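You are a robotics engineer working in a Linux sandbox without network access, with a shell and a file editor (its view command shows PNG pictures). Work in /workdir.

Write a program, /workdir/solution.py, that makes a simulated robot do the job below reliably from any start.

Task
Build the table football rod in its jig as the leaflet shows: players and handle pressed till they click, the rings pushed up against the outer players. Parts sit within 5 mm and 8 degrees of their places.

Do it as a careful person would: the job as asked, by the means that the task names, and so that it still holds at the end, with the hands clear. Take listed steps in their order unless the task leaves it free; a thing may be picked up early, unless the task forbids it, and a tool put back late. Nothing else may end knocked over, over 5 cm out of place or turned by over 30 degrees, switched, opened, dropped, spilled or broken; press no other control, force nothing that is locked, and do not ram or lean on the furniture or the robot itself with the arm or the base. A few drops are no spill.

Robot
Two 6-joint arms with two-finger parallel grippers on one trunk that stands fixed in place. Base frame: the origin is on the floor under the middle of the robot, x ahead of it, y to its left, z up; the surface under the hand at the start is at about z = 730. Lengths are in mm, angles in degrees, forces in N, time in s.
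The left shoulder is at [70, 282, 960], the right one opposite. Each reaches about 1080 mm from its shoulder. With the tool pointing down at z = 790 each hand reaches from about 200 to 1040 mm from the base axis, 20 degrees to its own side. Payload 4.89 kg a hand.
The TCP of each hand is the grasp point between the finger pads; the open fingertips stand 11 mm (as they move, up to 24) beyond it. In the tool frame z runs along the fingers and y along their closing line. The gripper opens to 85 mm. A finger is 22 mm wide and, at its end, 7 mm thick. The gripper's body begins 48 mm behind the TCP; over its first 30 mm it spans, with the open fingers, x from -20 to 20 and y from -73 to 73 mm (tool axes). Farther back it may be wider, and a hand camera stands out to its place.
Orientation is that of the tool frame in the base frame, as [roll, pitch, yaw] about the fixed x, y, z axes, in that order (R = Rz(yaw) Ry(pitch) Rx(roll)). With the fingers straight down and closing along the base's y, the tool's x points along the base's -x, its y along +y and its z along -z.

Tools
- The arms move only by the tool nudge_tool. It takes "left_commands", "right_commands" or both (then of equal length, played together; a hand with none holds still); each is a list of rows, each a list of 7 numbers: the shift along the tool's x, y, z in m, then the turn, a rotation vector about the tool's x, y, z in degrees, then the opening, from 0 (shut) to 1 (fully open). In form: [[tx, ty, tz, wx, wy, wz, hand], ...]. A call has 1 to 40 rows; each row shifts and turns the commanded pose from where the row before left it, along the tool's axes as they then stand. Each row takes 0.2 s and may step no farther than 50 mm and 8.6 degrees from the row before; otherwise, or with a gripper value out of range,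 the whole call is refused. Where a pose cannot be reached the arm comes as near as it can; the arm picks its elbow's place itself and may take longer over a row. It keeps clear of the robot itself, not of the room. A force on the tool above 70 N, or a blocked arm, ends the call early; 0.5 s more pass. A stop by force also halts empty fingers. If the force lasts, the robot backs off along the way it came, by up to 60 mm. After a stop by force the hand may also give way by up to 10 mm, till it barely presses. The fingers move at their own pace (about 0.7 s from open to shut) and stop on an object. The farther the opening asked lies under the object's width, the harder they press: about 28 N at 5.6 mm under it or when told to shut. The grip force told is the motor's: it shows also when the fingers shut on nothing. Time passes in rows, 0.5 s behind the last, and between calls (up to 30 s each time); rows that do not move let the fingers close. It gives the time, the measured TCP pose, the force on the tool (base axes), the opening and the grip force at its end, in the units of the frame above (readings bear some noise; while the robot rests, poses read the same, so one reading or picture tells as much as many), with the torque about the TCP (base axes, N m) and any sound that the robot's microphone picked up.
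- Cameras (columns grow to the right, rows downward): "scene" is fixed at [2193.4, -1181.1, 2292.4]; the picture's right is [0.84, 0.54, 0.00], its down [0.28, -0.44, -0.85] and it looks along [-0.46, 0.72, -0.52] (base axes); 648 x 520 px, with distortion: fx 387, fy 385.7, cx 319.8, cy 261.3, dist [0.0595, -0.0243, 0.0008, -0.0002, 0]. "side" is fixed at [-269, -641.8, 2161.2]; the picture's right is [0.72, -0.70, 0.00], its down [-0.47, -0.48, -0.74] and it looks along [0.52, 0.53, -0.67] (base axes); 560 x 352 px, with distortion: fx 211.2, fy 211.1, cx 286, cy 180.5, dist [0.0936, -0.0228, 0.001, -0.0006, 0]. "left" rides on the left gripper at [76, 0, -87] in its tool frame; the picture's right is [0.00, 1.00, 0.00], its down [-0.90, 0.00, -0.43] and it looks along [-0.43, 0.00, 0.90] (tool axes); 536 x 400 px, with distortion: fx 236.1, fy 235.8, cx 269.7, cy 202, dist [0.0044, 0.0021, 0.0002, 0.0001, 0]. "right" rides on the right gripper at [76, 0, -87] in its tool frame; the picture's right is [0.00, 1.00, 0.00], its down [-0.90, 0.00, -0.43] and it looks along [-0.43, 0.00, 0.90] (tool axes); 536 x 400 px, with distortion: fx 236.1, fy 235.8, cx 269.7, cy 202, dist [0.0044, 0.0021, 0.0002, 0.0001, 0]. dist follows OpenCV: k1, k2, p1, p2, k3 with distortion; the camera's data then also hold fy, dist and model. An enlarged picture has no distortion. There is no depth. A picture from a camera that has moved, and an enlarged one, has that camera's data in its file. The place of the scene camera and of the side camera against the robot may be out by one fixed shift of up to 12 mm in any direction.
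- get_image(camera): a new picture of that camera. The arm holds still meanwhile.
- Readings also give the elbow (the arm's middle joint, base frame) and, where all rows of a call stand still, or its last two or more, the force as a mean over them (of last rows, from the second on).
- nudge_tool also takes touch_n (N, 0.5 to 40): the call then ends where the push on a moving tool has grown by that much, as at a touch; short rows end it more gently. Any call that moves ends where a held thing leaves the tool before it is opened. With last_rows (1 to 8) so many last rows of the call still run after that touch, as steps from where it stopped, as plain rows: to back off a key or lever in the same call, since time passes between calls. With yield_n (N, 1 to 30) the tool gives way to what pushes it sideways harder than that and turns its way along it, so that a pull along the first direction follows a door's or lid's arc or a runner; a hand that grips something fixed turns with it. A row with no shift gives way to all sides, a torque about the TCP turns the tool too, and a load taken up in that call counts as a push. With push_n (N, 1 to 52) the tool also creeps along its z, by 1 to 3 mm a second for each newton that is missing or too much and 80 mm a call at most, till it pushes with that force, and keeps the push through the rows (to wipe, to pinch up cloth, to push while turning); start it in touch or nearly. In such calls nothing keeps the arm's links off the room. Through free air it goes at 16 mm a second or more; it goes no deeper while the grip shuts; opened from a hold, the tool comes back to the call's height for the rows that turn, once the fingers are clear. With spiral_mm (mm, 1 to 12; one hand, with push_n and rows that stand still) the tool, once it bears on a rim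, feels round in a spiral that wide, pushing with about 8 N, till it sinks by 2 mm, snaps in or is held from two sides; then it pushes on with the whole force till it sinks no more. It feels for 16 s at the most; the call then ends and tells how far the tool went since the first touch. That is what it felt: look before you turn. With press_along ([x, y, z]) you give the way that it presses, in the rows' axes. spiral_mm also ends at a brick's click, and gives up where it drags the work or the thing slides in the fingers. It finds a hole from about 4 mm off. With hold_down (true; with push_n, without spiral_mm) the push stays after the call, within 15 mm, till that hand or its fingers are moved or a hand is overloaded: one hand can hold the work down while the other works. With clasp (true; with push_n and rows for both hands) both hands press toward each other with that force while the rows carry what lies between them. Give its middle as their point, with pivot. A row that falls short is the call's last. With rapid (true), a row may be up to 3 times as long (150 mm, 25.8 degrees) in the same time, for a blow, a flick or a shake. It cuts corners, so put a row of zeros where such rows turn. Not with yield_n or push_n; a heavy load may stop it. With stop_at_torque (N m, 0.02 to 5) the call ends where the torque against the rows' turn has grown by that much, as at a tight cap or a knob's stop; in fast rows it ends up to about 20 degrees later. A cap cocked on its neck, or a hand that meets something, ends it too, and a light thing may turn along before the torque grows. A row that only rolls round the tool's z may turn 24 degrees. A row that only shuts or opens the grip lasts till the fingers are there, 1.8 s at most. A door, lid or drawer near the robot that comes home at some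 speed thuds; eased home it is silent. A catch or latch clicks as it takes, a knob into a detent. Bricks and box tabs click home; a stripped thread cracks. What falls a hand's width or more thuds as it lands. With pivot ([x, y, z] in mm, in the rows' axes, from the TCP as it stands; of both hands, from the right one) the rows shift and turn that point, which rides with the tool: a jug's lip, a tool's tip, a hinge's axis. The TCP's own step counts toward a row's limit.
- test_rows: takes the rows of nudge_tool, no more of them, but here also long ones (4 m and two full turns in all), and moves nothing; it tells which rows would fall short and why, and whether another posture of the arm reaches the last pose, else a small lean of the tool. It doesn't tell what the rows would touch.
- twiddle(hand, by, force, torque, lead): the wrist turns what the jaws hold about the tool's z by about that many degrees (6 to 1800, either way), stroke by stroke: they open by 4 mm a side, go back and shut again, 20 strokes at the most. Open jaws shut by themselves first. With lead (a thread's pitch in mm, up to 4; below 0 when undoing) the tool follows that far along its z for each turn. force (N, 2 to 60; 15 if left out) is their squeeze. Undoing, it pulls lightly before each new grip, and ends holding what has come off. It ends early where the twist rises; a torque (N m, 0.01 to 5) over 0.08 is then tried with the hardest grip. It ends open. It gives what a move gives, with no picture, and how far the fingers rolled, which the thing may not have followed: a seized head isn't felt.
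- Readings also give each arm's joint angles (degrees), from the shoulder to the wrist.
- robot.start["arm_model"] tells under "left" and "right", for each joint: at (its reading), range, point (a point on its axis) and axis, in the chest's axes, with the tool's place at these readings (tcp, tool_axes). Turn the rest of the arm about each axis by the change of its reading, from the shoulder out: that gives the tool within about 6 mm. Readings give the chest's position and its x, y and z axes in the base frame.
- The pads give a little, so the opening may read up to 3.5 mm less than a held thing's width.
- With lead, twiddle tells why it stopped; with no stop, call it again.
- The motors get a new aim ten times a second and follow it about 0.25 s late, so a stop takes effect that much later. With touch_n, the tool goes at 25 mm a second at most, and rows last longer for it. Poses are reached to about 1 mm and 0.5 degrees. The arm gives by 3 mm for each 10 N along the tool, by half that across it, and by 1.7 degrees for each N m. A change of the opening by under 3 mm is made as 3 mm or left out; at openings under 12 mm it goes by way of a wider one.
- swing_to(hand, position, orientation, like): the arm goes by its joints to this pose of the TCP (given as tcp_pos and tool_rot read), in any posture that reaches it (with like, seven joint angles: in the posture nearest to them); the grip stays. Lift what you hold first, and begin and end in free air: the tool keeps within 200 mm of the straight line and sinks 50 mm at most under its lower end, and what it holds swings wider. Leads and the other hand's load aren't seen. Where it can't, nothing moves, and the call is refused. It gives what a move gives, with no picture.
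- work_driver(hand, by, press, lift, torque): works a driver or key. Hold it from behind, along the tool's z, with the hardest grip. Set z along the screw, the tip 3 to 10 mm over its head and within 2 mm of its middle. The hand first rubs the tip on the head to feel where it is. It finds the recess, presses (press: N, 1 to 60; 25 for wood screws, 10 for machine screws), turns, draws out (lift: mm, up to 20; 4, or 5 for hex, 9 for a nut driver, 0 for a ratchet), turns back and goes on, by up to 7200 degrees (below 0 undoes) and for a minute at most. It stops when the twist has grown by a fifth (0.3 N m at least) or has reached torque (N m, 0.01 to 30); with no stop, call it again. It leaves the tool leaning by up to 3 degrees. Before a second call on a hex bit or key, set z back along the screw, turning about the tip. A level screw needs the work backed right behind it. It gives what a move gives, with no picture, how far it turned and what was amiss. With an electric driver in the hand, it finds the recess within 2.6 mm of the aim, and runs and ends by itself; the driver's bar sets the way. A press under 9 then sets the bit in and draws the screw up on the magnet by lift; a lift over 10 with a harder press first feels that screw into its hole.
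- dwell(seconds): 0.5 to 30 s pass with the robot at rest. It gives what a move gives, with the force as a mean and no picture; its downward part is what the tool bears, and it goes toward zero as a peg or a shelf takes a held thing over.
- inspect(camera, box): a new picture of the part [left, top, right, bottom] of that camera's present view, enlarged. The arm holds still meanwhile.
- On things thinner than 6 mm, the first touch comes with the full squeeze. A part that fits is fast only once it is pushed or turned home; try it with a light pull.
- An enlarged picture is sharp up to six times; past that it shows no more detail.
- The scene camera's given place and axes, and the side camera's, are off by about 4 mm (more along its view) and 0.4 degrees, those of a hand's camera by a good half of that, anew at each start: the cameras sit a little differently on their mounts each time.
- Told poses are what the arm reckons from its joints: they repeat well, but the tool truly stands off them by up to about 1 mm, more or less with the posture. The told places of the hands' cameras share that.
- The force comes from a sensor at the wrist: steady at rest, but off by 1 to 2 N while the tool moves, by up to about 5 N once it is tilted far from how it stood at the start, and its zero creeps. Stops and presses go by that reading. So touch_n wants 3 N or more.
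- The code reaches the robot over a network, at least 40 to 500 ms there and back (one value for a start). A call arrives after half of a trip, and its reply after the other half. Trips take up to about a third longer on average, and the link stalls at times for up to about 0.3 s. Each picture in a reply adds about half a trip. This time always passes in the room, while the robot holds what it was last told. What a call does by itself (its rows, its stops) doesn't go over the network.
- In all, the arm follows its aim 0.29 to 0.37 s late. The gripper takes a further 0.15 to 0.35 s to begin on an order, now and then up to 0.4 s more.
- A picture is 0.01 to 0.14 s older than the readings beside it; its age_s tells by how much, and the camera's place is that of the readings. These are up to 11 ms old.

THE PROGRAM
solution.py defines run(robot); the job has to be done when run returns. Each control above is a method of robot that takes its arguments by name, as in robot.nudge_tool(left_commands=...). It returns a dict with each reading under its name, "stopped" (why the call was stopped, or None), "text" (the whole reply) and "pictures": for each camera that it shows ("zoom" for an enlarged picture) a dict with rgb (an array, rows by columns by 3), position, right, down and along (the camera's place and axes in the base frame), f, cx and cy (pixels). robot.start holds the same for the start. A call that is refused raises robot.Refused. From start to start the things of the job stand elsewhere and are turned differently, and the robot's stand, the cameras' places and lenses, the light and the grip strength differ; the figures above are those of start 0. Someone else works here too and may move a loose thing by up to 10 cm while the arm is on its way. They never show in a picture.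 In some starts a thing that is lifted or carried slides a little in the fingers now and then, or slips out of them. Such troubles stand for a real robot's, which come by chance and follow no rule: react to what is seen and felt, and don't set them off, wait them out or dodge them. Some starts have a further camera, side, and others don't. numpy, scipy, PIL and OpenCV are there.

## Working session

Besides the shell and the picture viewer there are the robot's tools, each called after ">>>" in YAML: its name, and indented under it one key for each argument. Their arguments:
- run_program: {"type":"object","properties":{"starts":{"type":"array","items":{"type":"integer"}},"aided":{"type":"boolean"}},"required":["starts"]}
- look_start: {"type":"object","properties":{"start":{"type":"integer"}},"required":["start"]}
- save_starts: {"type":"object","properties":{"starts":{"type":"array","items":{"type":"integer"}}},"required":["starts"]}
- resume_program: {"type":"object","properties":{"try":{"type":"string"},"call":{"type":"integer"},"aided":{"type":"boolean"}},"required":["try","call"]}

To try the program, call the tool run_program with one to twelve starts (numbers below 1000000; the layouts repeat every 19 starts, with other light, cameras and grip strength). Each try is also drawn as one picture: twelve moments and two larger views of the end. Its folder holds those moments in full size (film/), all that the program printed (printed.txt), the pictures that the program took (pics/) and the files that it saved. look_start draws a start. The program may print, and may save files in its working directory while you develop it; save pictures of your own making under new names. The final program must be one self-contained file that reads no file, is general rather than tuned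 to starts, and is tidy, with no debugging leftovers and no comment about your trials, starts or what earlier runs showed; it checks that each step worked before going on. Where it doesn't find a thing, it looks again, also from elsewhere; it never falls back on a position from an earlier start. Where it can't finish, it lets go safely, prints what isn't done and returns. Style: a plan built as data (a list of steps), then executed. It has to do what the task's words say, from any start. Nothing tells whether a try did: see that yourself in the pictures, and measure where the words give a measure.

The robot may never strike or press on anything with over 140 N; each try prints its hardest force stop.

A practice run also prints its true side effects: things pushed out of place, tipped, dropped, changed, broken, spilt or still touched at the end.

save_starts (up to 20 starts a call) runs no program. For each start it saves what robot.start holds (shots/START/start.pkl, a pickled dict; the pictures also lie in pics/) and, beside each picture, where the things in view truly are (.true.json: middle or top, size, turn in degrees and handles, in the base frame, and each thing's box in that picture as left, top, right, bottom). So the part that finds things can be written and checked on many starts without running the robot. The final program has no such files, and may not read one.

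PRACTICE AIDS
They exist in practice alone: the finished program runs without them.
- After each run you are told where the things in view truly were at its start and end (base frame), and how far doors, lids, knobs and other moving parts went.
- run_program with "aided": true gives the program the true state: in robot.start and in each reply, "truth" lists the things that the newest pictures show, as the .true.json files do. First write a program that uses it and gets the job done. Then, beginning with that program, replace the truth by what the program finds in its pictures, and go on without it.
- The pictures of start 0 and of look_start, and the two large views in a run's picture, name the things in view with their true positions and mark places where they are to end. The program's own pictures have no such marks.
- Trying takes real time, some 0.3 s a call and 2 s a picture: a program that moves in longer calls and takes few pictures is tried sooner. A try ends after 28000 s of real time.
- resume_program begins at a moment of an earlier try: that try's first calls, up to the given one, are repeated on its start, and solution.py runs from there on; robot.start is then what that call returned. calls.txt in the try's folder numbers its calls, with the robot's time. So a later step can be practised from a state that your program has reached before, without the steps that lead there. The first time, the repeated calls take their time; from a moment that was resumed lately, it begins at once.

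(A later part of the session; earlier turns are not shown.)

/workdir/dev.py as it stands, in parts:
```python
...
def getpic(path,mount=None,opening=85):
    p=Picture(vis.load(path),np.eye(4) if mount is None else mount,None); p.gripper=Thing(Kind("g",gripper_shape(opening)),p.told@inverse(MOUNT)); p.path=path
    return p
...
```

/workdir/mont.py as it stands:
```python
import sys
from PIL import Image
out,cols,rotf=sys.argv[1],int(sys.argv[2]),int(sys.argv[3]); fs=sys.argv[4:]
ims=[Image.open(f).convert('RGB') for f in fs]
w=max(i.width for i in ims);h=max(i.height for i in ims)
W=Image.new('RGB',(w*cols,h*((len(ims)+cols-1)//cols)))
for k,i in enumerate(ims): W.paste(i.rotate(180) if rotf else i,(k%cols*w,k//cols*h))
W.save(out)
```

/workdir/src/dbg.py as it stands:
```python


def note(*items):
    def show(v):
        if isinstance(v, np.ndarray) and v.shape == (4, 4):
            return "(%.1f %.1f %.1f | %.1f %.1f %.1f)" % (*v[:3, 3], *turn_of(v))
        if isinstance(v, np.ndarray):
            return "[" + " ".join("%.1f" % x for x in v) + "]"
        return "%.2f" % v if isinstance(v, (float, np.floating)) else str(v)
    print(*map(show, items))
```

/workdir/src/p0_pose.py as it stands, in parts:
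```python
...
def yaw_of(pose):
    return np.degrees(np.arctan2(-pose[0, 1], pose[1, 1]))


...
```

```bash
cd /workdir && sed -n 76,100p runs/019_start1/printed.txt | cut -c1-130; ls runs/019_start1/pics | grep png | tr '\n' ' '
```

```text
target (0.3 0.5 0.1 | 0.0 0.0 -0.2) 0.78
seat (0.2 0.3 -2.8 | 0.0 0.1 -0.3) [0.3 0.1 0.9]
load front shell (0.5 -0.2 -0.5 | -0.0 0.1 -0.1) 0.67 0.63
target (0.1 0.2 0.1 | 0.0 0.0 -0.2) 0.85
seat (-0.2 -0.3 -2.5 | 0.0 0.1 -0.1) [0.4 -0.3 1.1]
load front shell (-0.2 -0.1 -0.1 | 0.0 -0.3 0.1) 0.64 0.66
target (0.1 -0.1 0.1 | 0.0 0.0 -0.0) 0.87
seat (-0.4 0.1 -2.1 | 0.1 0.1 0.0) [0.4 -0.2 0.7]
load front shell (0.1 0.1 -0.1 | 0.0 -0.0 -0.0) 0.63 0.60
target (0.3 0.6 0.1 | 0.0 0.0 -0.3) 0.87
seat (0.3 -0.3 -3.9 | 0.2 0.3 -0.3) [0.3 -0.2 0.8]
load front shell (0.1 -0.1 0.1 | -0.0 -0.2 0.0) 0.70 0.63
target (0.3 0.6 0.1 | 0.0 0.0 -0.3) 0.77
seat (-0.3 -0.7 -1.8 | 0.1 0.1 -0.0) [0.4 -0.3 0.9]
confirm front shell (1.0 -0.7 0.3 | 0.0 0.0 -0.1) 0.62
STEP press the left front shell
press 2.13 True -0.57
STEP lay the middle front shell
look front shell (0.3 -0.1 0.3 | 0.0 0.0 0.0) 0.94
look front shell (0.2 0.1 0.2 | 0.0 0.0 0.0) 0.95
grasp right (306.2 -87.9 757.3 | 125.9 -128.3 -0.3) 27.90 at (306.8 -75.1 730.0 | 0.0 0.0 88.9)
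load front shell (0.3 0.2 -0.8 | 0.0 -0.4 0.1) 0.80 0.69
target (1.9 1.3 0.1 | 0.0 0.0 -0.5) 0.76
seat (-0.2 -0.1 -3.0 | -0.1 0.3 -0.1) [0.0 -0.3 0.4]
load front shell (0.2 0.1 -0.1 | 0.0 -0.3 0.1) 0.80 0.75
000_left.png 000_right.png 000_scene.png 000_side.png 005_right.png 007_right.png 010_right.png 012_right.png 016_left.png 019_left.png 022_left.png 024_left.png 027_left.png 030_left.png 034_right.png 037_right.png 040_right.png 043_right.png 049_zoom.png 052_zoom.png 059_left.png 069_left.png 074_zoom.png 078_zoom.png 085_right.png 089_right.png 097_right.png 106_right.png 110_zoom.png 113_zoom.png 120_right.png 127_right.png 135_right.png 143_right.png 147_right.png 156_right.png 160_zoom.png 163_zoom.png 170_right.png 179_right.png 184_zoom.png 187_zoom.png 193_left.png 201_left.png 207_left.png 212_left.png 219_left.png 225_left.png 247_zoom.png 250_zoom.png 257_right.png 264_right.png 272_right.png 279_right.png 286_right.png 294_right.png 299_right.png 307_right.png 320_zoom.png 324_zoom.png 330_right.png 335_right.png 343_right.png 350_right.png 358_right.png 
```

```bash
cd /workdir && python3 mont.py /tmp/a.png 3 1 runs/019_start1/pics/{085,106,170,179,257}_right.png runs/019_start1/pics/225_left.png; sed -n 55,70p runs/019_start1/calls.txt | tr '\n' ';'
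```

```text
55 123.6 s nudge_tool;56 128.4 s nudge_tool;57 128.5 s inspect;58 129.0 s test_rows;59 136.6 s nudge_tool;60 136.7 s inspect;61 137.1 s test_rows;62 138.1 s nudge_tool;63 140.7 s nudge_tool;64 142.1 s nudge_tool;65 146.3 s nudge_tool;66 146.4 s get_image;67 148.0 s nudge_tool;68 150.3 s nudge_tool;69 151.7 s nudge_tool;70 151.8 s get_image;
```

View /tmp/a.png

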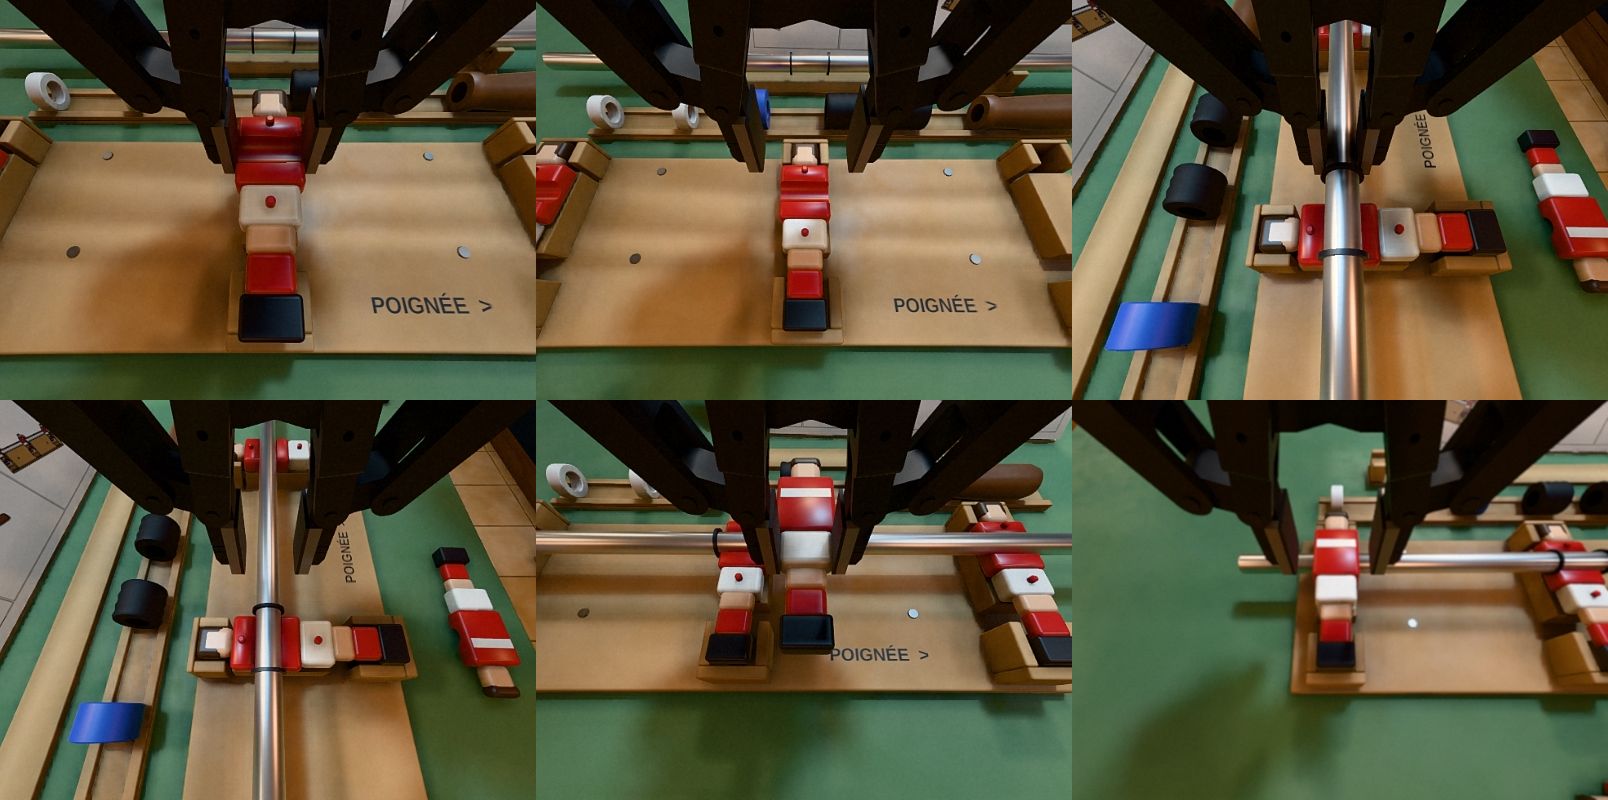

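```bash
cd /workdir && python3 - <<'E'
from dev import *
for f in sorted(glob.glob('runs/013_start1/pics/*.png'))[4:]:
    p=getpic(f); T=p.gripper.pose; c=p.told[:3,3]+p.told[:3,2]*(745-p.told[2,3])/p.told[2,2]
    print(f.split('/')[-1][:-4],T[:3,3].round(),'yaw %.0f tilt %.0f f %.0f'%(yaw_of(T),np.degrees(np.arccos(-T[2,2])),p.focal[0]),end=' | ')
E
python3 mont.py /tmp/a.png 3 1 runs/013_start1/pics/{078,083,093,098,103,114,118,123,128}_zoom.png
```

```text
006_zoom [ 488. -230.  862.] yaw -0 tilt 0 f 595 | 010_right [ 471. -130.  915.] yaw -0 tilt 0 f 236 | 015_zoom [ 539. -230.  826.] yaw -0 tilt 35 f 595 | 020_right [ 564. -130.  876.] yaw -0 tilt 35 f 236 | 025_zoom [ 457. -199.  862.] yaw 90 tilt 0 f 591 | 029_right [ 456. -115.  916.] yaw 90 tilt 0 f 236 | 034_zoom [ 456. -148.  826.] yaw 90 tilt 35 f 591 | 039_right [456. -23. 877.] yaw 90 tilt 35 f 236 | 044_zoom [ 457. -262.  862.] yaw -90 tilt 0 f 591 | 048_right [ 456. -145.  915.] yaw -90 tilt 0 f 236 | 053_zoom [ 457. -312.  826.] yaw -90 tilt 35 f 591 | 058_right [ 456. -238.  877.] yaw -90 tilt 35 f 236 | 063_zoom [ 394. -219.  845.] yaw 170 tilt 20 f 595 | 068_right [ 387. -118.  901.] yaw 170 tilt 20 f 236 | 073_zoom [ 381. -220.  818.] yaw -0 tilt 0 f 653 | 078_zoom [ 345. -184.  818.] yaw 90 tilt 0 f 658 | 083_zoom [ 345. -256.  818.] yaw -90 tilt 0 f 658 | 088_zoom [ 345. -146.  783.] yaw 90 tilt 35 f 658 | 093_zoom [ 361. -204.  823.] yaw 45 tilt 10 f 658 | 098_zoom [344. -75. 818.] yaw 0 tilt 0 f 658 | 103_zoom [308. -39. 818.] yaw 90 tilt 0 f 653 | 109_zoom [ 308. -111.  819.] yaw -90 tilt 0 f 653 | 114_zoom [308.  -1. 783.] yaw 90 tilt 35 f 653 | 118_zoom [324. -60. 823.] yaw 45 tilt 10 f 658 | 123_zoom [693. -40. 819.] yaw -0 tilt 19 f 1037 | 128_zoom [632.   9. 829.] yaw 90 tilt 10 f 1037 |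 133_zoom [632. -90. 829.] yaw -90 tilt 10 f 1036 | 138_zoom [ 632. -333.  836.] yaw 90 tilt 0 f 1244 | 142_zoom [ 693. -370.  820.] yaw 0 tilt 19 f 1244 | 147_zoom [639.  74. 805.] yaw -0 tilt 25 f 1246 | 152_zoom [573.  96. 833.] yaw 90 tilt 10 f 1244 | 156_zoom [637.   5. 804.] yaw 0 tilt 25 f 1244 | 161_zoom [571.  27. 832.] yaw 90 tilt 10 f 1244 | 166_zoom [638. -74. 805.] yaw 0 tilt 25 f 1244 | 170_zoom [571. -51. 832.] yaw 90 tilt 10 f 1244 | 175_zoom [ 642. -255.  799.] yaw 0 tilt 30 f 692 | 179_zoom [ 572. -247.  832.] yaw -90 tilt 10 f 888 | 
```

View /tmp/a.png

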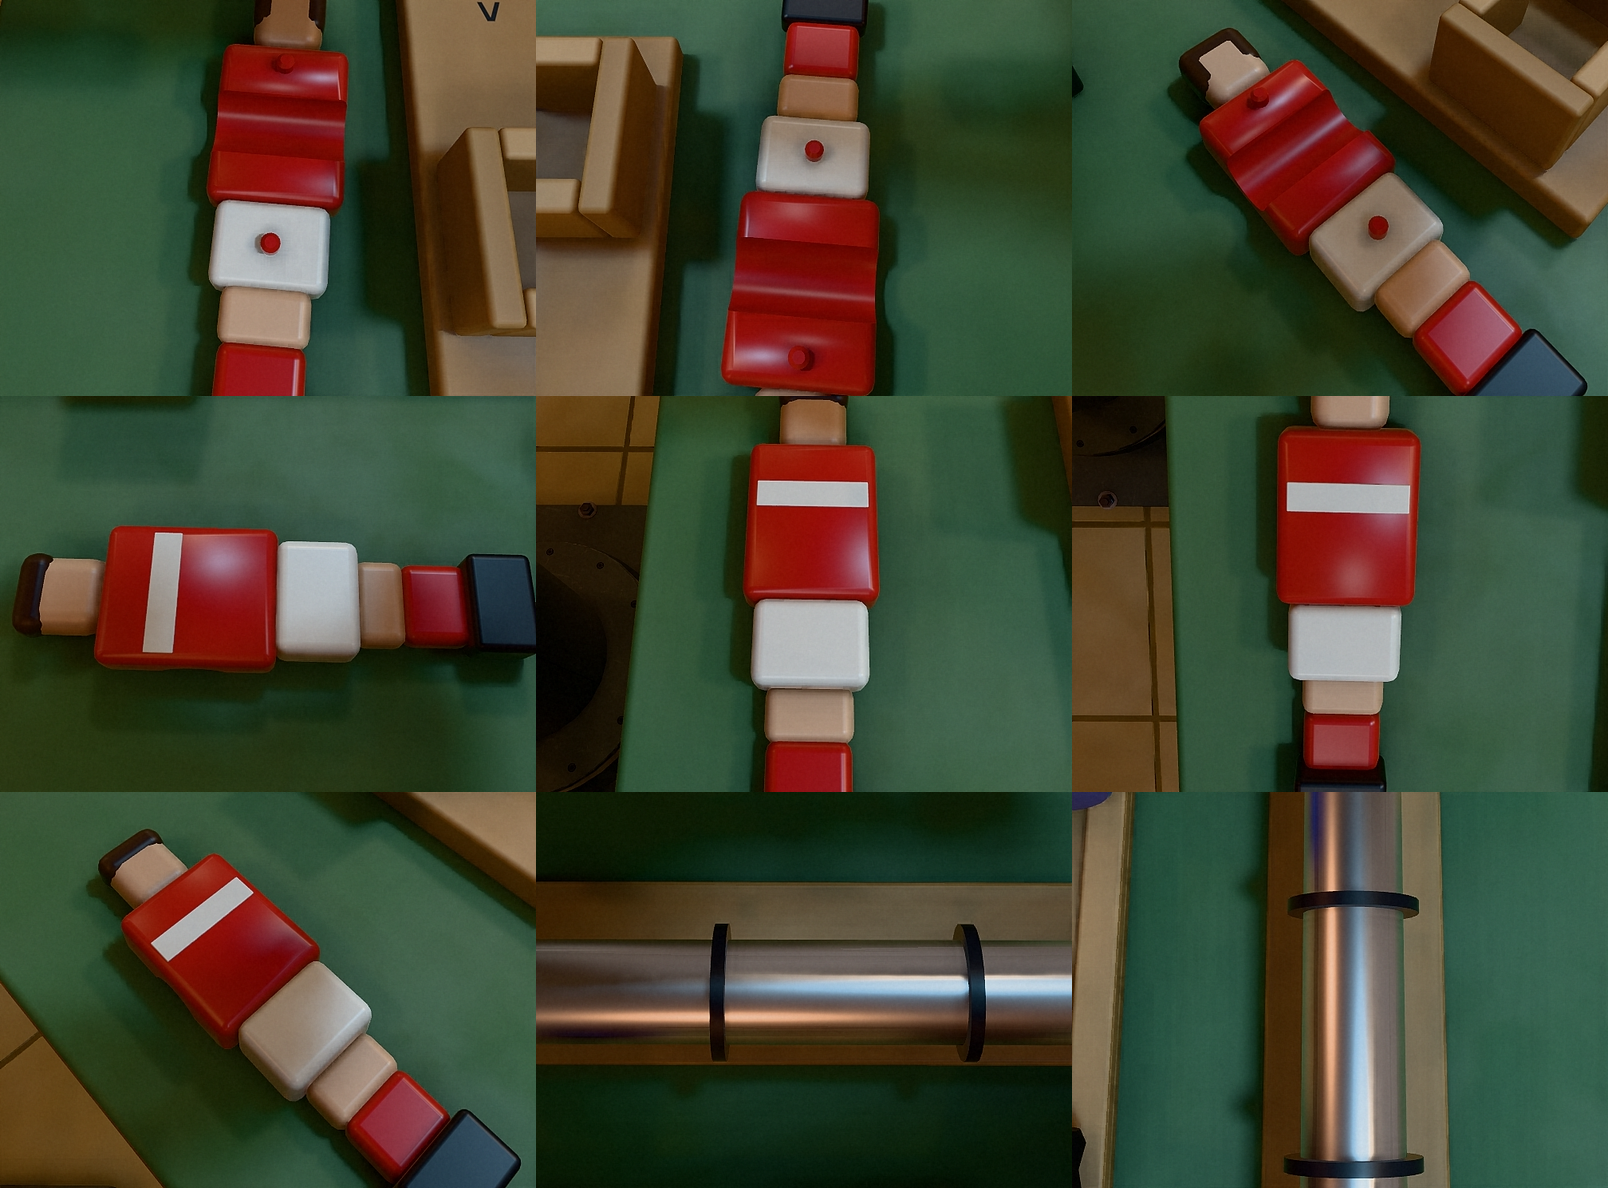

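```bash
cd /workdir && cat build.sh && wc -l src/* && cat src/p0_*.py src/p1_*.py
```

```text
cd /workdir; cat src/p[0-7]_*.py src/dbg.py > solution.py; python3 -c "import ast;ast.parse(open('solution.py').read())"; python3 -m pyflakes solution.py 2>/dev/null; wc -l solution.py
   10 src/dbg.py
  173 src/old_rest.py
   65 src/p0_pose.py
  165 src/p1_shape.py
  153 src/p2_picture.py
  104 src/p3_sight.py
   91 src/p4_parts.py
  132 src/p5_arm.py
  368 src/p6_job.py
   62 src/p7_plan.py
   58 src/x_arm0.py
 1381 total
from dataclasses import dataclass
from functools import cached_property
from itertools import islice, product

import cv2
import numpy as np
from scipy.spatial.transform import Rotation

TABLE = 730.0
BOARD, PEDESTAL, AXIS = 12.0, 31.0, 45.0    # heights in the jig
GROOVE = 20.0                               # from a shell's middle toward its head
COLLARS = 35.0                              # from the rod's middle to the middle between its collars


# ------------------------------------------------------------------ poses

def frame(shift=(0, 0, 0), turn=(0, 0, 0)):
    """A 4x4 pose from a shift (mm) and a rotation vector (degrees)."""
    pose = np.eye(4)
    pose[:3, :3] = cv2.Rodrigues(np.radians(np.asarray(turn, float)))[0]
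    pose[:3, 3] = shift
    return pose


def level(position, yaw=0.0):
    return frame(position, (0, 0, yaw))


def tool_pose(position, yaw=0.0, tilt=0.0):
    """Fingers down and the camera looking toward `yaw`; a positive tilt swings the camera in over the fingers."""
    return level(position, yaw) @ frame(turn=(0, 180 + tilt, 0))


def raised(pose, by):
    return frame((0, 0, by)) @ pose


def inverse(pose):
    return np.linalg.inv(pose)


def carry(pose, points):
    return np.asarray(points, float) @ pose[:3, :3].T + pose[:3, 3]


def turn_of(pose):
    return Rotation.from_matrix(pose[:3, :3]).as_rotvec(degrees=True)


def yaw_of(pose):
    return np.degrees(np.arctan2(-pose[0, 1], pose[1, 1]))


def distance(a, b):
    return np.linalg.norm(a[:3, 3] - b[:3, 3])


def unit(vectors):
    return vectors / np.maximum(np.linalg.norm(vectors, axis=-1, keepdims=True), 1e-9)


def dot(a, b):
    return (a * b).sum(-1)


# ------------------------------------------------------------------ shapes

class Shape:
    """Short edges to match in pictures, and the solids that hide things or stand in their way."""

    def __init__(self, contrast=0.1):
        self.contrast = contrast          # the step in log colour that its edges are sure to make
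        self.edges = np.zeros((0, 14))    # both ends, the normals of both faces, rounding, shows as a crease
        self.solids = np.zeros((0, 7))    # low corner, high corner, largest radius about x

    def edge(self, a, b, normals, rounding=0.0, crease=False, piece=8.0):
        cuts = np.linspace(a, b, max(1, round(np.linalg.norm(np.subtract(b, a)) / piece)) + 1)
        pieces = [np.r_[p, q, normals[0], normals[1], rounding, crease] for p, q in zip(cuts, cuts[1:])]
        self.edges = np.vstack([self.edges, *pieces])

    def solid(self, low, high, radius=np.inf):
        self.solids = np.vstack([self.solids, np.r_[low, high, radius]])
        return self

    def box(self, xs, ys, zs, rounding, creases=False, piece=8.0):
        low, high = np.array([sorted(xs), sorted(ys), sorted(zs)], float).T
        inner, axes = (low + rounding, high - rounding), np.eye(3)
        for i, j in ((1, 2), (0, 2), (0, 1)):
            for si, sj in ((0, 0), (0, 1), (1, 0), (1, 1)):
                a, b = inner[0].copy(), inner[1].copy()
                a[i] = b[i] = inner[si][i]
                a[j] = b[j] = inner[sj][j]
                self.edge(a, b, (axes[i] * (2 * si - 1), axes[j] * (2 * sj - 1)), rounding, creases, piece)
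        return self.solid(low + 0.3 * (1 + rounding), high - 0.3 * (1 + rounding))

    def mark(self, corners):
        """A flat, upward-facing polygon of another colour."""
        for a, b in zip(corners, np.roll(corners, -1, axis=0)):
            self.edge(a, b, ((0, 0, 1), (0, 0, 1)), crease=True)
        return self

    def dot_mark(self, centre, radius):
        angles = np.arange(8) * np.pi / 4
        return self.mark(centre + 1.04 * radius * np.stack([np.cos(angles), np.sin(angles), 0 * angles], 1))

    def lathe(self, profile, creases=(), piece=8.0, sides=24):
        """A body turned about x; the profile's (x, radius) points run over the outside from low x to high x."""
        angles = np.arange(sides + 1) * 2 * np.pi / sides
        spokes = np.stack([0 * angles, np.cos(angles), np.sin(angles)], 1) * 2 / (1 + np.cos(np.pi / sides))
        middles, axis, faces = unit(spokes[1:] + spokes[:-1]), np.eye(3)[0], []
        for (x0, r0), (x1, r1) in zip(profile, profile[1:]):
            faces.append(unit(middles * (x1 - x0) - axis * (r1 - r0)))
            if x1 - x0 > 1.5:
                self.solid((x0 + 0.01, -r0, -r0), (x1 - 0.01, r0, r0), min(r0, r1) - 0.4)
                for k in range(sides):
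                    self.edge(axis * x0 + spokes[k] * r0, axis * x1 + spokes[k] * r1,
                              (faces[-1][k - 1], faces[-1][k]), piece=piece)
        for n, (x, r) in enumerate(profile[1:-1]):
            for k in range(sides):
                self.edge(axis * x + spokes[k] * r, axis * x + spokes[k + 1] * r,
                          (faces[n][k], faces[n + 1][k]), crease=n + 1 in creases)
        return self

    def outline(self, eye):
        """Both ends of the edges that show from the eye."""
        a, b, first, second = (self.edges[:, k:k + 3] for k in (0, 3, 6, 9))
        sight = unit(eye - (a + b) / 2)
        facing = np.stack([dot(first, sight), dot(second, sight)])
        shown = (facing.prod(0) < 0) | ((facing.min(0) > 0.1) & (self.edges[:, 13] > 0))
        outward = unit(np.cross(b - a, sight))
        outward *= (np.sign(dot(outward, first + second)) * self.edges[:, 12])[:, None]
        return np.stack([a + outward, b + outward])[:, shown]

    def cuts(self, starts, ends):
        """Which of the straight stretches pass through a solid."""
        start, ray = starts[:, None], (ends - starts)[:, None] + 1e-9
        low, high = (self.solids[:, :3] - start) / ray, (self.solids[:, 3:6] - start) / ray
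        enter = np.maximum(np.minimum(low, high).max(-1), 0)
        leave = np.minimum(np.maximum(low, high).min(-1), 1)
        start, ray = start[..., 1:], ray[..., 1:]
        nearest = np.clip(-dot(start, ray) / dot(ray, ray), enter, leave)
        off_axis = np.linalg.norm(start + nearest[..., None] * ray, axis=-1)
        return ((enter < leave) & (off_axis < self.solids[:, 6])).any(1)


def blocked(starts, ends, things):
    """Which stretches pass through one of the things."""
    hit = np.zeros(len(starts), bool)
    for thing in things:
        hit |= thing.kind.shape.cuts(carry(inverse(thing.pose), starts), carry(inverse(thing.pose), ends))
    return hit


def fingertip(opening):
    """How far the fingertips stand beyond the TCP."""
    return float(np.interp(opening, [0, 25, 35, 51, 70, 85], [24.1, 24.0, 23.5, 21.0, 16.5, 11.3]))


def gripper_shape(opening):
    shape, tip, pad = Shape(), fingertip(opening), opening / 2
    for x, ys, zs in ((12, (pad - 0.5, pad + 9), (tip - 45, tip + 0.5)),
                      (12, (pad, pad + 15), (tip - 45, tip - 12)),
                      (15, (pad, pad + 23), (-60, tip - 30)),
                      (21, (pad, pad + 33), (-60, tip - 42)),
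                      (21, (pad / 2, max(pad + 33, 60)), (-60, min(tip - 58, -40)))):
        shape.solid((-x, ys[0], zs[0]), (x, ys[1], zs[1])).solid((-x, -ys[1], zs[0]), (x, -ys[0], zs[1]))
    return shape.solid((-21, -60, -80), (21, 60, -48)).solid((-38, -70, -140), (38, 70, -72))


def hand_points(opening):
    """Points all over the leading faces of the gripper, its camera and the wrist."""
    boxes = gripper_shape(opening).solid((38, -30, -140), (105, 30, -70)).solid((-60, -60, -260), (60, 60, -140)).solids
    return np.array([(x, y, box[5]) for box in boxes
                     for x in np.linspace(box[0], box[3], int(box[3] - box[0]) // 9 + 2)
                     for y in np.linspace(box[1], box[4], int(box[4] - box[1]) // 9 + 2)])


def leaflet_shape():
    """A tent card; the origin lies at the middle of its front foot."""
    shape = Shape()
    for z in range(0, 265, 15):
        shape.solid((0.364 * z - 3, -215, z), (196 - 0.364 * z, 215, z + 15))
    return shape


def jig_shape():
    """x runs toward the players' heads and y to the left, from the table under the middle player."""
    shape = Shape().box((-73.9, 70), (-224.6, 224.6), (0, BOARD), 1, piece=16)
    for y in (-190, 0, 190):
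        shape.box((-19.2, 43.5), (y - 16.2, y + 16.2), (2, PEDESTAL), 0.3, creases=True, piece=11)
        for end, mouth, half in ((-65.3, -35.7, 12.9), (65.3, 46.6, 11.0)):
            shape.box((end, end * 1.073), (y - half - 6.8, y + half + 6.8), (2, 40), 1, piece=12)
            for side in (-1, 1):
                shape.box((end, mouth), (y + side * half, y + side * (half + 6.8)), (2, 40), 1, piece=12)
    for x, y in ((-19.5, -125), (-19.5, 125), (55.4, -125), (55.4, 125)):
        shape.dot_mark((x, y, BOARD + 0.6), 4)
    return shape


def shell_shape(front):
    """x runs from the boot to the head; the origin lies under the middle."""
    shape, cuts = Shape(), (-64, -47.6, -31.8, -20, 0, 42.7, 64)
    depths = (13.5, 9.3, 9.3, 14, 14, 9.8) if front else (9.5, 9, 9, 14, 14, 9)
    for xs, half, depth in zip(zip(cuts, cuts[1:]), (12, 9.9, 10.35, 13.9, 16.9, 9.3), depths):
        shape.box(xs, (-half, half), (0, depth) if front else (14 - depth, 14), 2)
    if front:
        return shape.mark([(23.9, -14.6, 14.1), (31, -14.6, 14.1), (31, 14.6, 14.1), (23.9, 14.6, 14.1)])
    return shape


def ring_shape(radius, length):
    h, bore = length / 2, 9.1
    return Shape().lathe([(1 - h, bore), (-h, bore), (-h, radius - 0.8), (0.8 - h, radius), (h - 0.8, radius),
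                          (h, radius - 0.8), (h, bore), (h - 1, bore)], creases=(1, 6), piece=6)


def rod_shape():
    """The collars lie toward -x."""
    shape = Shape(0.03).lathe([(-300, 0), (-300, 6.8), (-298, 8), (298, 8), (300, 6.8), (300, 0)], piece=12)
    for x in (-COLLARS - 19.25, -COLLARS + 19.25):
        shape.lathe([(x - 1, 8), (x - 1, 10.5), (x + 1, 10.5), (x + 1, 8)])
    return shape


def handle_shape():
    """The mouth lies toward -x."""
    return Shape().lathe([(-49, 8.6), (-50, 8.6), (-50, 15), (-46, 16.2), (-40, 15.5), (-34, 13.4), (-28, 13.8),
                          (-10, 14.9), (10, 16), (25, 15.9), (40, 15.6), (47, 13.5), (50, 10.3), (50, 0)], creases=(1,))
```

```bash
cd /workdir && cat src/p2_*.py src/p3_*.py
```

```text
# ------------------------------------------------------------------ matching shapes to pictures

def ramp(value, low, high):
    return np.clip((value - low) / (high - low), 0, 1)


def colour_shares(rgb):
    """How much each pixel looks like each material, judged against the green of the table so that light cancels."""
    red, green, blue = np.moveaxis(np.log(cv2.GaussianBlur(rgb, (0, 0), 0.7) + 8), -1, 0)
    table = (green - red > 0.15) & (green - blue > 0.03) & (green > np.log(45))
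    a, b, light = (value - (np.median(value[table]) if table.sum() > 500 else usual)
                   for value, usual in ((red - green, -0.35), (blue - green, -0.22), (green, np.log(135))))
    hue, shade = a + 0.33 * b, light - 1.1 * b    # both stay the same in a shadow
    green = ramp(hue, 0.32, 0.18) * ramp(b, 0.3, 0.15)
    shares = {"green": green,
              "other": 1 - green,
              "red": ramp(hue, 0.75, 1.15) * ramp(light + a, -0.6, -0.2),
              "white": ramp(light + 2 * b, -0.1, 1.1) * ramp(hue, 0.1, 0.25) * ramp(hue, 0.9, 0.6),
              "black": ramp(light + np.maximum(np.maximum(a - 0.45, b - 0.25), 0), -0.25, -0.65) * ramp(shade, -0.5, -0.9),
              "blue": ramp(b - a, 0.35, 0.65),
              "wood": ramp(hue, 0.2, 0.35) * ramp(hue, 1.1, 0.85) * ramp(shade, -0.5, -0.1),
              "brown": ramp(hue, 0.35, 0.5) * ramp(hue, 1.4, 1.1) * ramp(shade, 0.3, -0.4) * ramp(shade, -1.3, -0.9)}
    return {name: np.float32(share) for name, share in shares.items()}


class Picture:
    """A hand camera's picture. `mount` is the camera's offset from its told place, shared by all its pictures."""

    def __init__(self, data, mount, gripper):
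        self.rgb = np.asarray(data["rgb"], np.float32)
        self.told = frame(data["position"])
        axes = np.column_stack([data["right"], data["down"], data["along"]])
        self.told[:3, :3] = Rotation.from_matrix(axes).as_matrix()
        self.mount, self.gripper = mount, gripper
        self.focal = np.array([data["f"], data.get("fy", data["f"])], float)
        self.centre = np.array([data["cx"], data["cy"]], float)
        self.dist = data.get("dist", np.zeros(5))
        self.tone = cv2.GaussianBlur(np.log(self.rgb + 25), (0, 0), 0.7)

    @cached_property
    def colours(self):
        return colour_shares(self.rgb)

    @property
    def pose(self):
        return self.told @ self.mount

    def project(self, points):
        local = carry(inverse(self.pose), points)
        x, y = np.moveaxis(local[..., :2] / np.maximum(local[..., 2:], 1), -1, 0)
        k1, k2, p1, p2, k3 = self.dist
        r2 = np.minimum(x * x + y * y, 2.2)
        scale = 1 + r2 * (k1 + r2 * (k2 + r2 * k3))
        bent = np.stack([x * scale + 2 * p1 * x * y + p2 * (r2 + 2 * x * x),
                         y * scale + 2 * p2 * x * y + p1 * (r2 + 2 * y * y)], -1)
        return self.centre + self.focal * bent

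    def sees(self, points, hiders=()):
        pixels = self.project(points)
        seen = ((pixels > 2) & (pixels < np.array(self.rgb.shape[1::-1]) - 3)).all(-1)
        seen[seen] = ~blocked(points[seen], self.pose[:3, 3], [self.gripper, *hiders])
        return seen

    @staticmethod
    def sample(image, pixels):
        flat = pixels.reshape(-1, pixels.shape[-2], 2).astype(np.float32)
        values = cv2.remap(image, flat, None, cv2.INTER_LINEAR, borderMode=cv2.BORDER_REPLICATE)
        return values.reshape(*pixels.shape[:-1], -1)

    def visible_edges(self, thing, hiders):
        a, b = carry(thing.pose, thing.kind.shape.outline(carry(inverse(thing.pose), self.pose[:3, 3])))
        hiders = [thing, *hiders]
        keep = self.sees(0.8 * a + 0.2 * b, hiders) & self.sees(0.2 * a + 0.8 * b, hiders)
        keep &= np.linalg.norm(self.project(a) - self.project(b), axis=1) > 1
        return a[keep], b[keep]

    def across_edges(self, a, b, pose, offsets, width):
        """The step in colour at offsets (mm) across each edge a-b, the size of a pixel there, and how the
        edge's offset changes with small moves of the shape at `pose` and of the camera."""
        middle, pa, pb = (a + b) / 2, self.project(a), self.project(b)
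        normal = unit(pb - pa)[:, ::-1] * [1, -1]
        pixel = np.maximum(carry(inverse(self.pose), middle)[:, 2], 30) / self.focal[0]
        line = pa[:, None] + np.linspace(0.1, 0.9, 7)[:, None] * (pb - pa)[:, None]
        grid = line[:, :, None] + offsets[:, None] * (normal / pixel[:, None])[:, None, None]
        reach = (np.maximum(0.7, width / pixel)[:, None] * normal)[:, None, None]
        step = (self.sample(self.tone, grid + reach) - self.sample(self.tone, grid - reach)).mean(1)
        moves = [about @ frame(d[:3], d[3:]) @ inverse(about)
                 for about, size in ((pose, 0.01), (self.pose, -0.01)) for d in np.eye(6) * size]
        slopes = [dot(self.project(carry(move, middle)) - self.project(middle), normal) * pixel / 0.01 for move in moves]
        return np.linalg.norm(step, axis=-1), pixel, np.stack(slopes, 1)


def locate(pictures, kind, guess, loose, hiders=(), loose_mount=(0, 0, 0, 0, 0, 0)):
    """Matches a shape's edges, starting from a guess with the spreads `loose` (mm and degrees, in its own axes).

    Gives the pose and the share of edges that are borne out. With `loose_mount` it also corrects the camera's mount.
    """
    spread, state = np.r_[loose, loose_mount].astype(float), np.zeros(12)
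    mount, chance = pictures[0].mount.copy(), np.random.default_rng(0)

    def apply():
        shift = state * spread
        pictures[0].mount[:] = mount @ frame(shift[6:9], shift[9:])
        return guess @ frame(shift[:3], shift[3:6])

    def measure(offsets, width):
        pose = apply()
        edges = [(picture, *picture.visible_edges(Thing(kind, pose), hiders)) for picture in pictures]
        found = [picture.across_edges(a, b, pose, offsets, width) for picture, a, b in edges if len(a)]
        if sum(len(steps) for steps, _, _ in found) < 6:
            raise LookupError
        steps, pixel, slopes = (np.concatenate(values) for values in zip(*found))
        return steps / kind.shape.contrast, pixel, slopes * spread

    try:
        _, pixel, slopes = measure(np.zeros(1), 0.2)
        doubt, fine = np.sqrt((slopes ** 2).sum(1).mean()), max(0.3, 0.5 * np.median(pixel))
        for scale in (1.0, 0.5, 0.25, 0.12):
            if doubt * scale > fine:
                offsets = np.linspace(-1, 1, 61) * 3 * doubt * scale
                steps, _, slopes = measure(offsets, 0.2 + 0.15 * doubt * scale)
                tries = chance.normal(size=(4000, 12)) * scale * np.linspace(0, 1, 4000)[:, None] ** 0.2
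                index = np.clip(np.rint(30 + tries @ slopes.T / (offsets[1] - offsets[0])), 0, 60).astype(int)
                score = np.log1p(np.minimum(steps, 5))[np.arange(len(steps)), index].mean(1)
                state += tries[np.argmax(score - 0.01 * (((state + tries) ** 2) * (spread > 0)).sum(1))]
        for reach in np.array([4.0, 2.5, 2.0]) * fine:
            offsets = np.linspace(-1.3, 1.3, 27) * reach
            steps, pixel, slopes = measure(offsets, 0.2)
            found, weight = strongest_steps(steps, offsets, reach)
            noise, change = np.hypot(0.15, 0.25 * pixel), np.zeros(12)
            for softness in (3.0, 2.0, 1.5, 1.2, 1.0, 1.0):
                miss = (found - slopes @ change) / noise
                trust = 0.3 * weight / noise ** 2 / (1 + (miss / softness) ** 2)
                normal = slopes.T @ (slopes * trust[:, None]) + np.eye(12)
                change = np.linalg.solve(normal, slopes.T @ (trust * found) - state)
            state += change
    except LookupError:
        state[:] = 0
        return apply(), 0.0
    return apply(), float(np.mean(weight * (np.abs(miss) < 2.2)))


def strongest_steps(steps, offsets, reach):
    """For each edge the offset of its best peak, and how clear that is (0 to 1)."""
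    inner = steps[:, 1:-1]
    peaks = (inner >= steps[:, :-2]) & (inner > steps[:, 2:])
    score = peaks * np.sqrt(np.minimum(inner, 5)) * np.exp(-0.7 * (offsets[1:-1] / reach) ** 2)
    best, rows = score.argmax(1) + 1, np.arange(len(steps))
    before, top, after = (steps[rows, best + k] for k in (-1, 0, 1))
    between = np.clip(0.5 * (before - after) / np.minimum(before - 2 * top + after, -1e-9), -1, 1)
    return offsets[best] + between * (offsets[1] - offsets[0]), (score.max(1) > 0) * top ** 2 / (top ** 2 + 0.36)


# ------------------------------------------------------------------ spotting things by their colours

class TopView:
    """The colour shares on a level plane, averaged over the pictures so that moving shadows and glints fade."""

    CORNER, SIZE, CELL = np.array([100.0, -860.0]), (520, 800), 2.0

    def __init__(self, pictures, height):
        self.height, self.layers, self.shares = height, [], {}
        cells = np.moveaxis(np.indices(np.array(self.SIZE) // 4), 0, -1) * 4 + 1.5
        spots = np.dstack([cells * self.CELL + self.CORNER, np.full(cells.shape[:2], height)])
        for picture in pictures:
            steepness = unit(picture.pose[:3, 3] - spots)[..., 2]
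            seen = steepness > 0.5
            seen[seen] = picture.sees(spots[seen])
            weight = cv2.erode(seen.astype(np.uint8), np.ones((2, 2))) * steepness ** 6
            pixels, weight = (cv2.resize(np.float32(a), self.SIZE[::-1]) for a in (picture.project(spots), weight))
            self.layers.append((picture, pixels, weight))

    def share(self, colour):
        """NaN where no picture shows the plane."""
        if colour not in self.shares:
            total = sum(weight for _, _, weight in self.layers)
            summed = sum(weight * picture.sample(picture.colours[colour], pixels)[..., 0]
                         for picture, pixels, weight in self.layers)
            self.shares[colour] = summed / np.where(total > 0.01, total, np.nan)
        return self.shares[colour]

    def at(self, colour, points):
        cells = np.clip(np.rint((points[:, :2] - self.CORNER) / self.CELL), 0, np.subtract(self.SIZE, 1)).astype(int)
        return self.share(colour)[cells[:, 0], cells[:, 1]]

    def table(self):
        """The cells within the outline of the green top."""
        green = cv2.morphologyEx(np.uint8(self.share("green") > 0.7), cv2.MORPH_OPEN, np.ones((13, 13)))
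        return cv2.fillConvexPoly(green, cv2.convexHull(cv2.findNonZero(green)), 1) > 0 if green.any() else green > 0

    def mean(self, colour, cells, points, yaw=0.0):
        """The mean share at the points of a thing that stands turned by `yaw` at each of the cells; NaN if unseen."""
        shifts = np.rint(points @ level((0, 0, 0), yaw)[:2, :2].T / self.CELL).astype(int) @ (self.SIZE[1], 1)
        values = self.share(colour).take((cells @ (self.SIZE[1], 1))[:, None] + shifts, mode="clip")
        count = np.isfinite(values).sum(1)
        return np.where(count >= 0.5 * len(points), np.nansum(values, 1) / np.maximum(count, 1), np.nan)

    def spot(self, looks, yaws, least, within):
        """Where the looks fit, as (score, pose) pairs from the best down. A look is a colour, the points that have it,
        and groups of points that don't."""
        anchor = looks[0][1].mean(0)
        cells = np.argwhere((self.share(looks[0][0]) > 0.3) & within)
        cells = cells[(cells % max(1, int(np.sqrt(len(cells) / 6000))) == 0).all(1)]
        scores = np.zeros((len(cells), len(yaws)))
        for k, yaw in enumerate(yaws):
            for colour, inside, outsides in looks:
                there, *around = (self.mean(colour, cells, points - anchor, yaw) for points in (inside, *outsides))
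                scores[:, k] += np.nan_to_num(there - np.fmax.reduce([np.zeros(len(cells)), *around])) / len(looks)
        found, best = [], scores.max(1)
        while len(cells) and best.max() > least:
            k = best.argmax()
            pose = level([*cells[k] * self.CELL + self.CORNER, self.height], yaws[scores[k].argmax()])
            found.append((best[k], pose @ frame([*-anchor, 0])))
            best[np.linalg.norm(cells - cells[k], axis=1) * self.CELL < 25] = 0
        return found


def patch(xs, ys, counts=(4, 4)):
    return np.array([(x, y) for x in np.linspace(*xs, counts[0]) for y in np.linspace(*ys, counts[1])])


def block(colour, xs, half, ends=True):
    """The look of a block of one colour with less of it at its sides, and beyond its ends."""
    inner = (xs[0] + 3, xs[1] - 3)
    count = int(np.clip((xs[1] - xs[0]) // 8, 3, 30))
    outsides = [patch(inner, (y, y), (count, 1)) for y in (-half - 8, half + 8)]
    outsides += [patch((x, x), (4 - half, half - 4), (1, 5)) for x in (xs[0] - 9, xs[1] + 9) if ends]
    return colour, patch(inner, (3 - half, half - 3), (count, 5)), outsides


def shell_looks(front):
    stripe, chest = patch((26, 29), (-10, 10), (2, 5)), patch((35, 39), (-12, 12), (2, 5))
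    return [block("red", (0, 22), 16.9, ends=False), block("white", (-20, 0), 13.9), block("red", (-47.6, -31.8), 9.9),
            block("black", (-64, -47.6), 12), ("red", chest, [patch((52, 58), (-6, 6), (2, 3))]),
            ("red", chest, [stripe]) if front else ("red", stripe, [])]


def rod_looks():
    def line(first, last, y=0):
        return patch((first, last), (y, y), (10, 1))
    return [("other", line(-190, 190), []),
            *[("other", line(200 * s, 292 * s), [line(200 * s, 292 * s, y) for y in (-16, 16)]) for s in (-1, 1)],
            *[("other", line(286 * s, 296 * s), [line(304 * s, 314 * s)]) for s in (-1, 1)]]


def jig_looks():
    inside = [patch((-62, 58), (-212, 212), (2, 12)), patch((-40, 40), (-212, 212), (4, 2)), patch((0, 0), (-140, 140))]
    outsides = [patch((x, x), (-212, 212), (1, 12)) for x in (-86, 82)] + [patch((-62, 58), (y, y)) for y in (-237, 237)]
    return [("wood", np.vstack(inside), outsides)]


def leaflet_looks():
    return [("other", patch((8, 20), (-200, 200), (2, 20)), [patch((-6, -12), (-200, 200), (2, 20))]),
            *[("other", patch((6, 16), (185 * s, 203 * s)), [patch((0, 10), (218 * s, 232 * s))]) for s in (-1, 1)],
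            ("white", patch((8, 60), (-200, 200), (4, 20)), [])]
```

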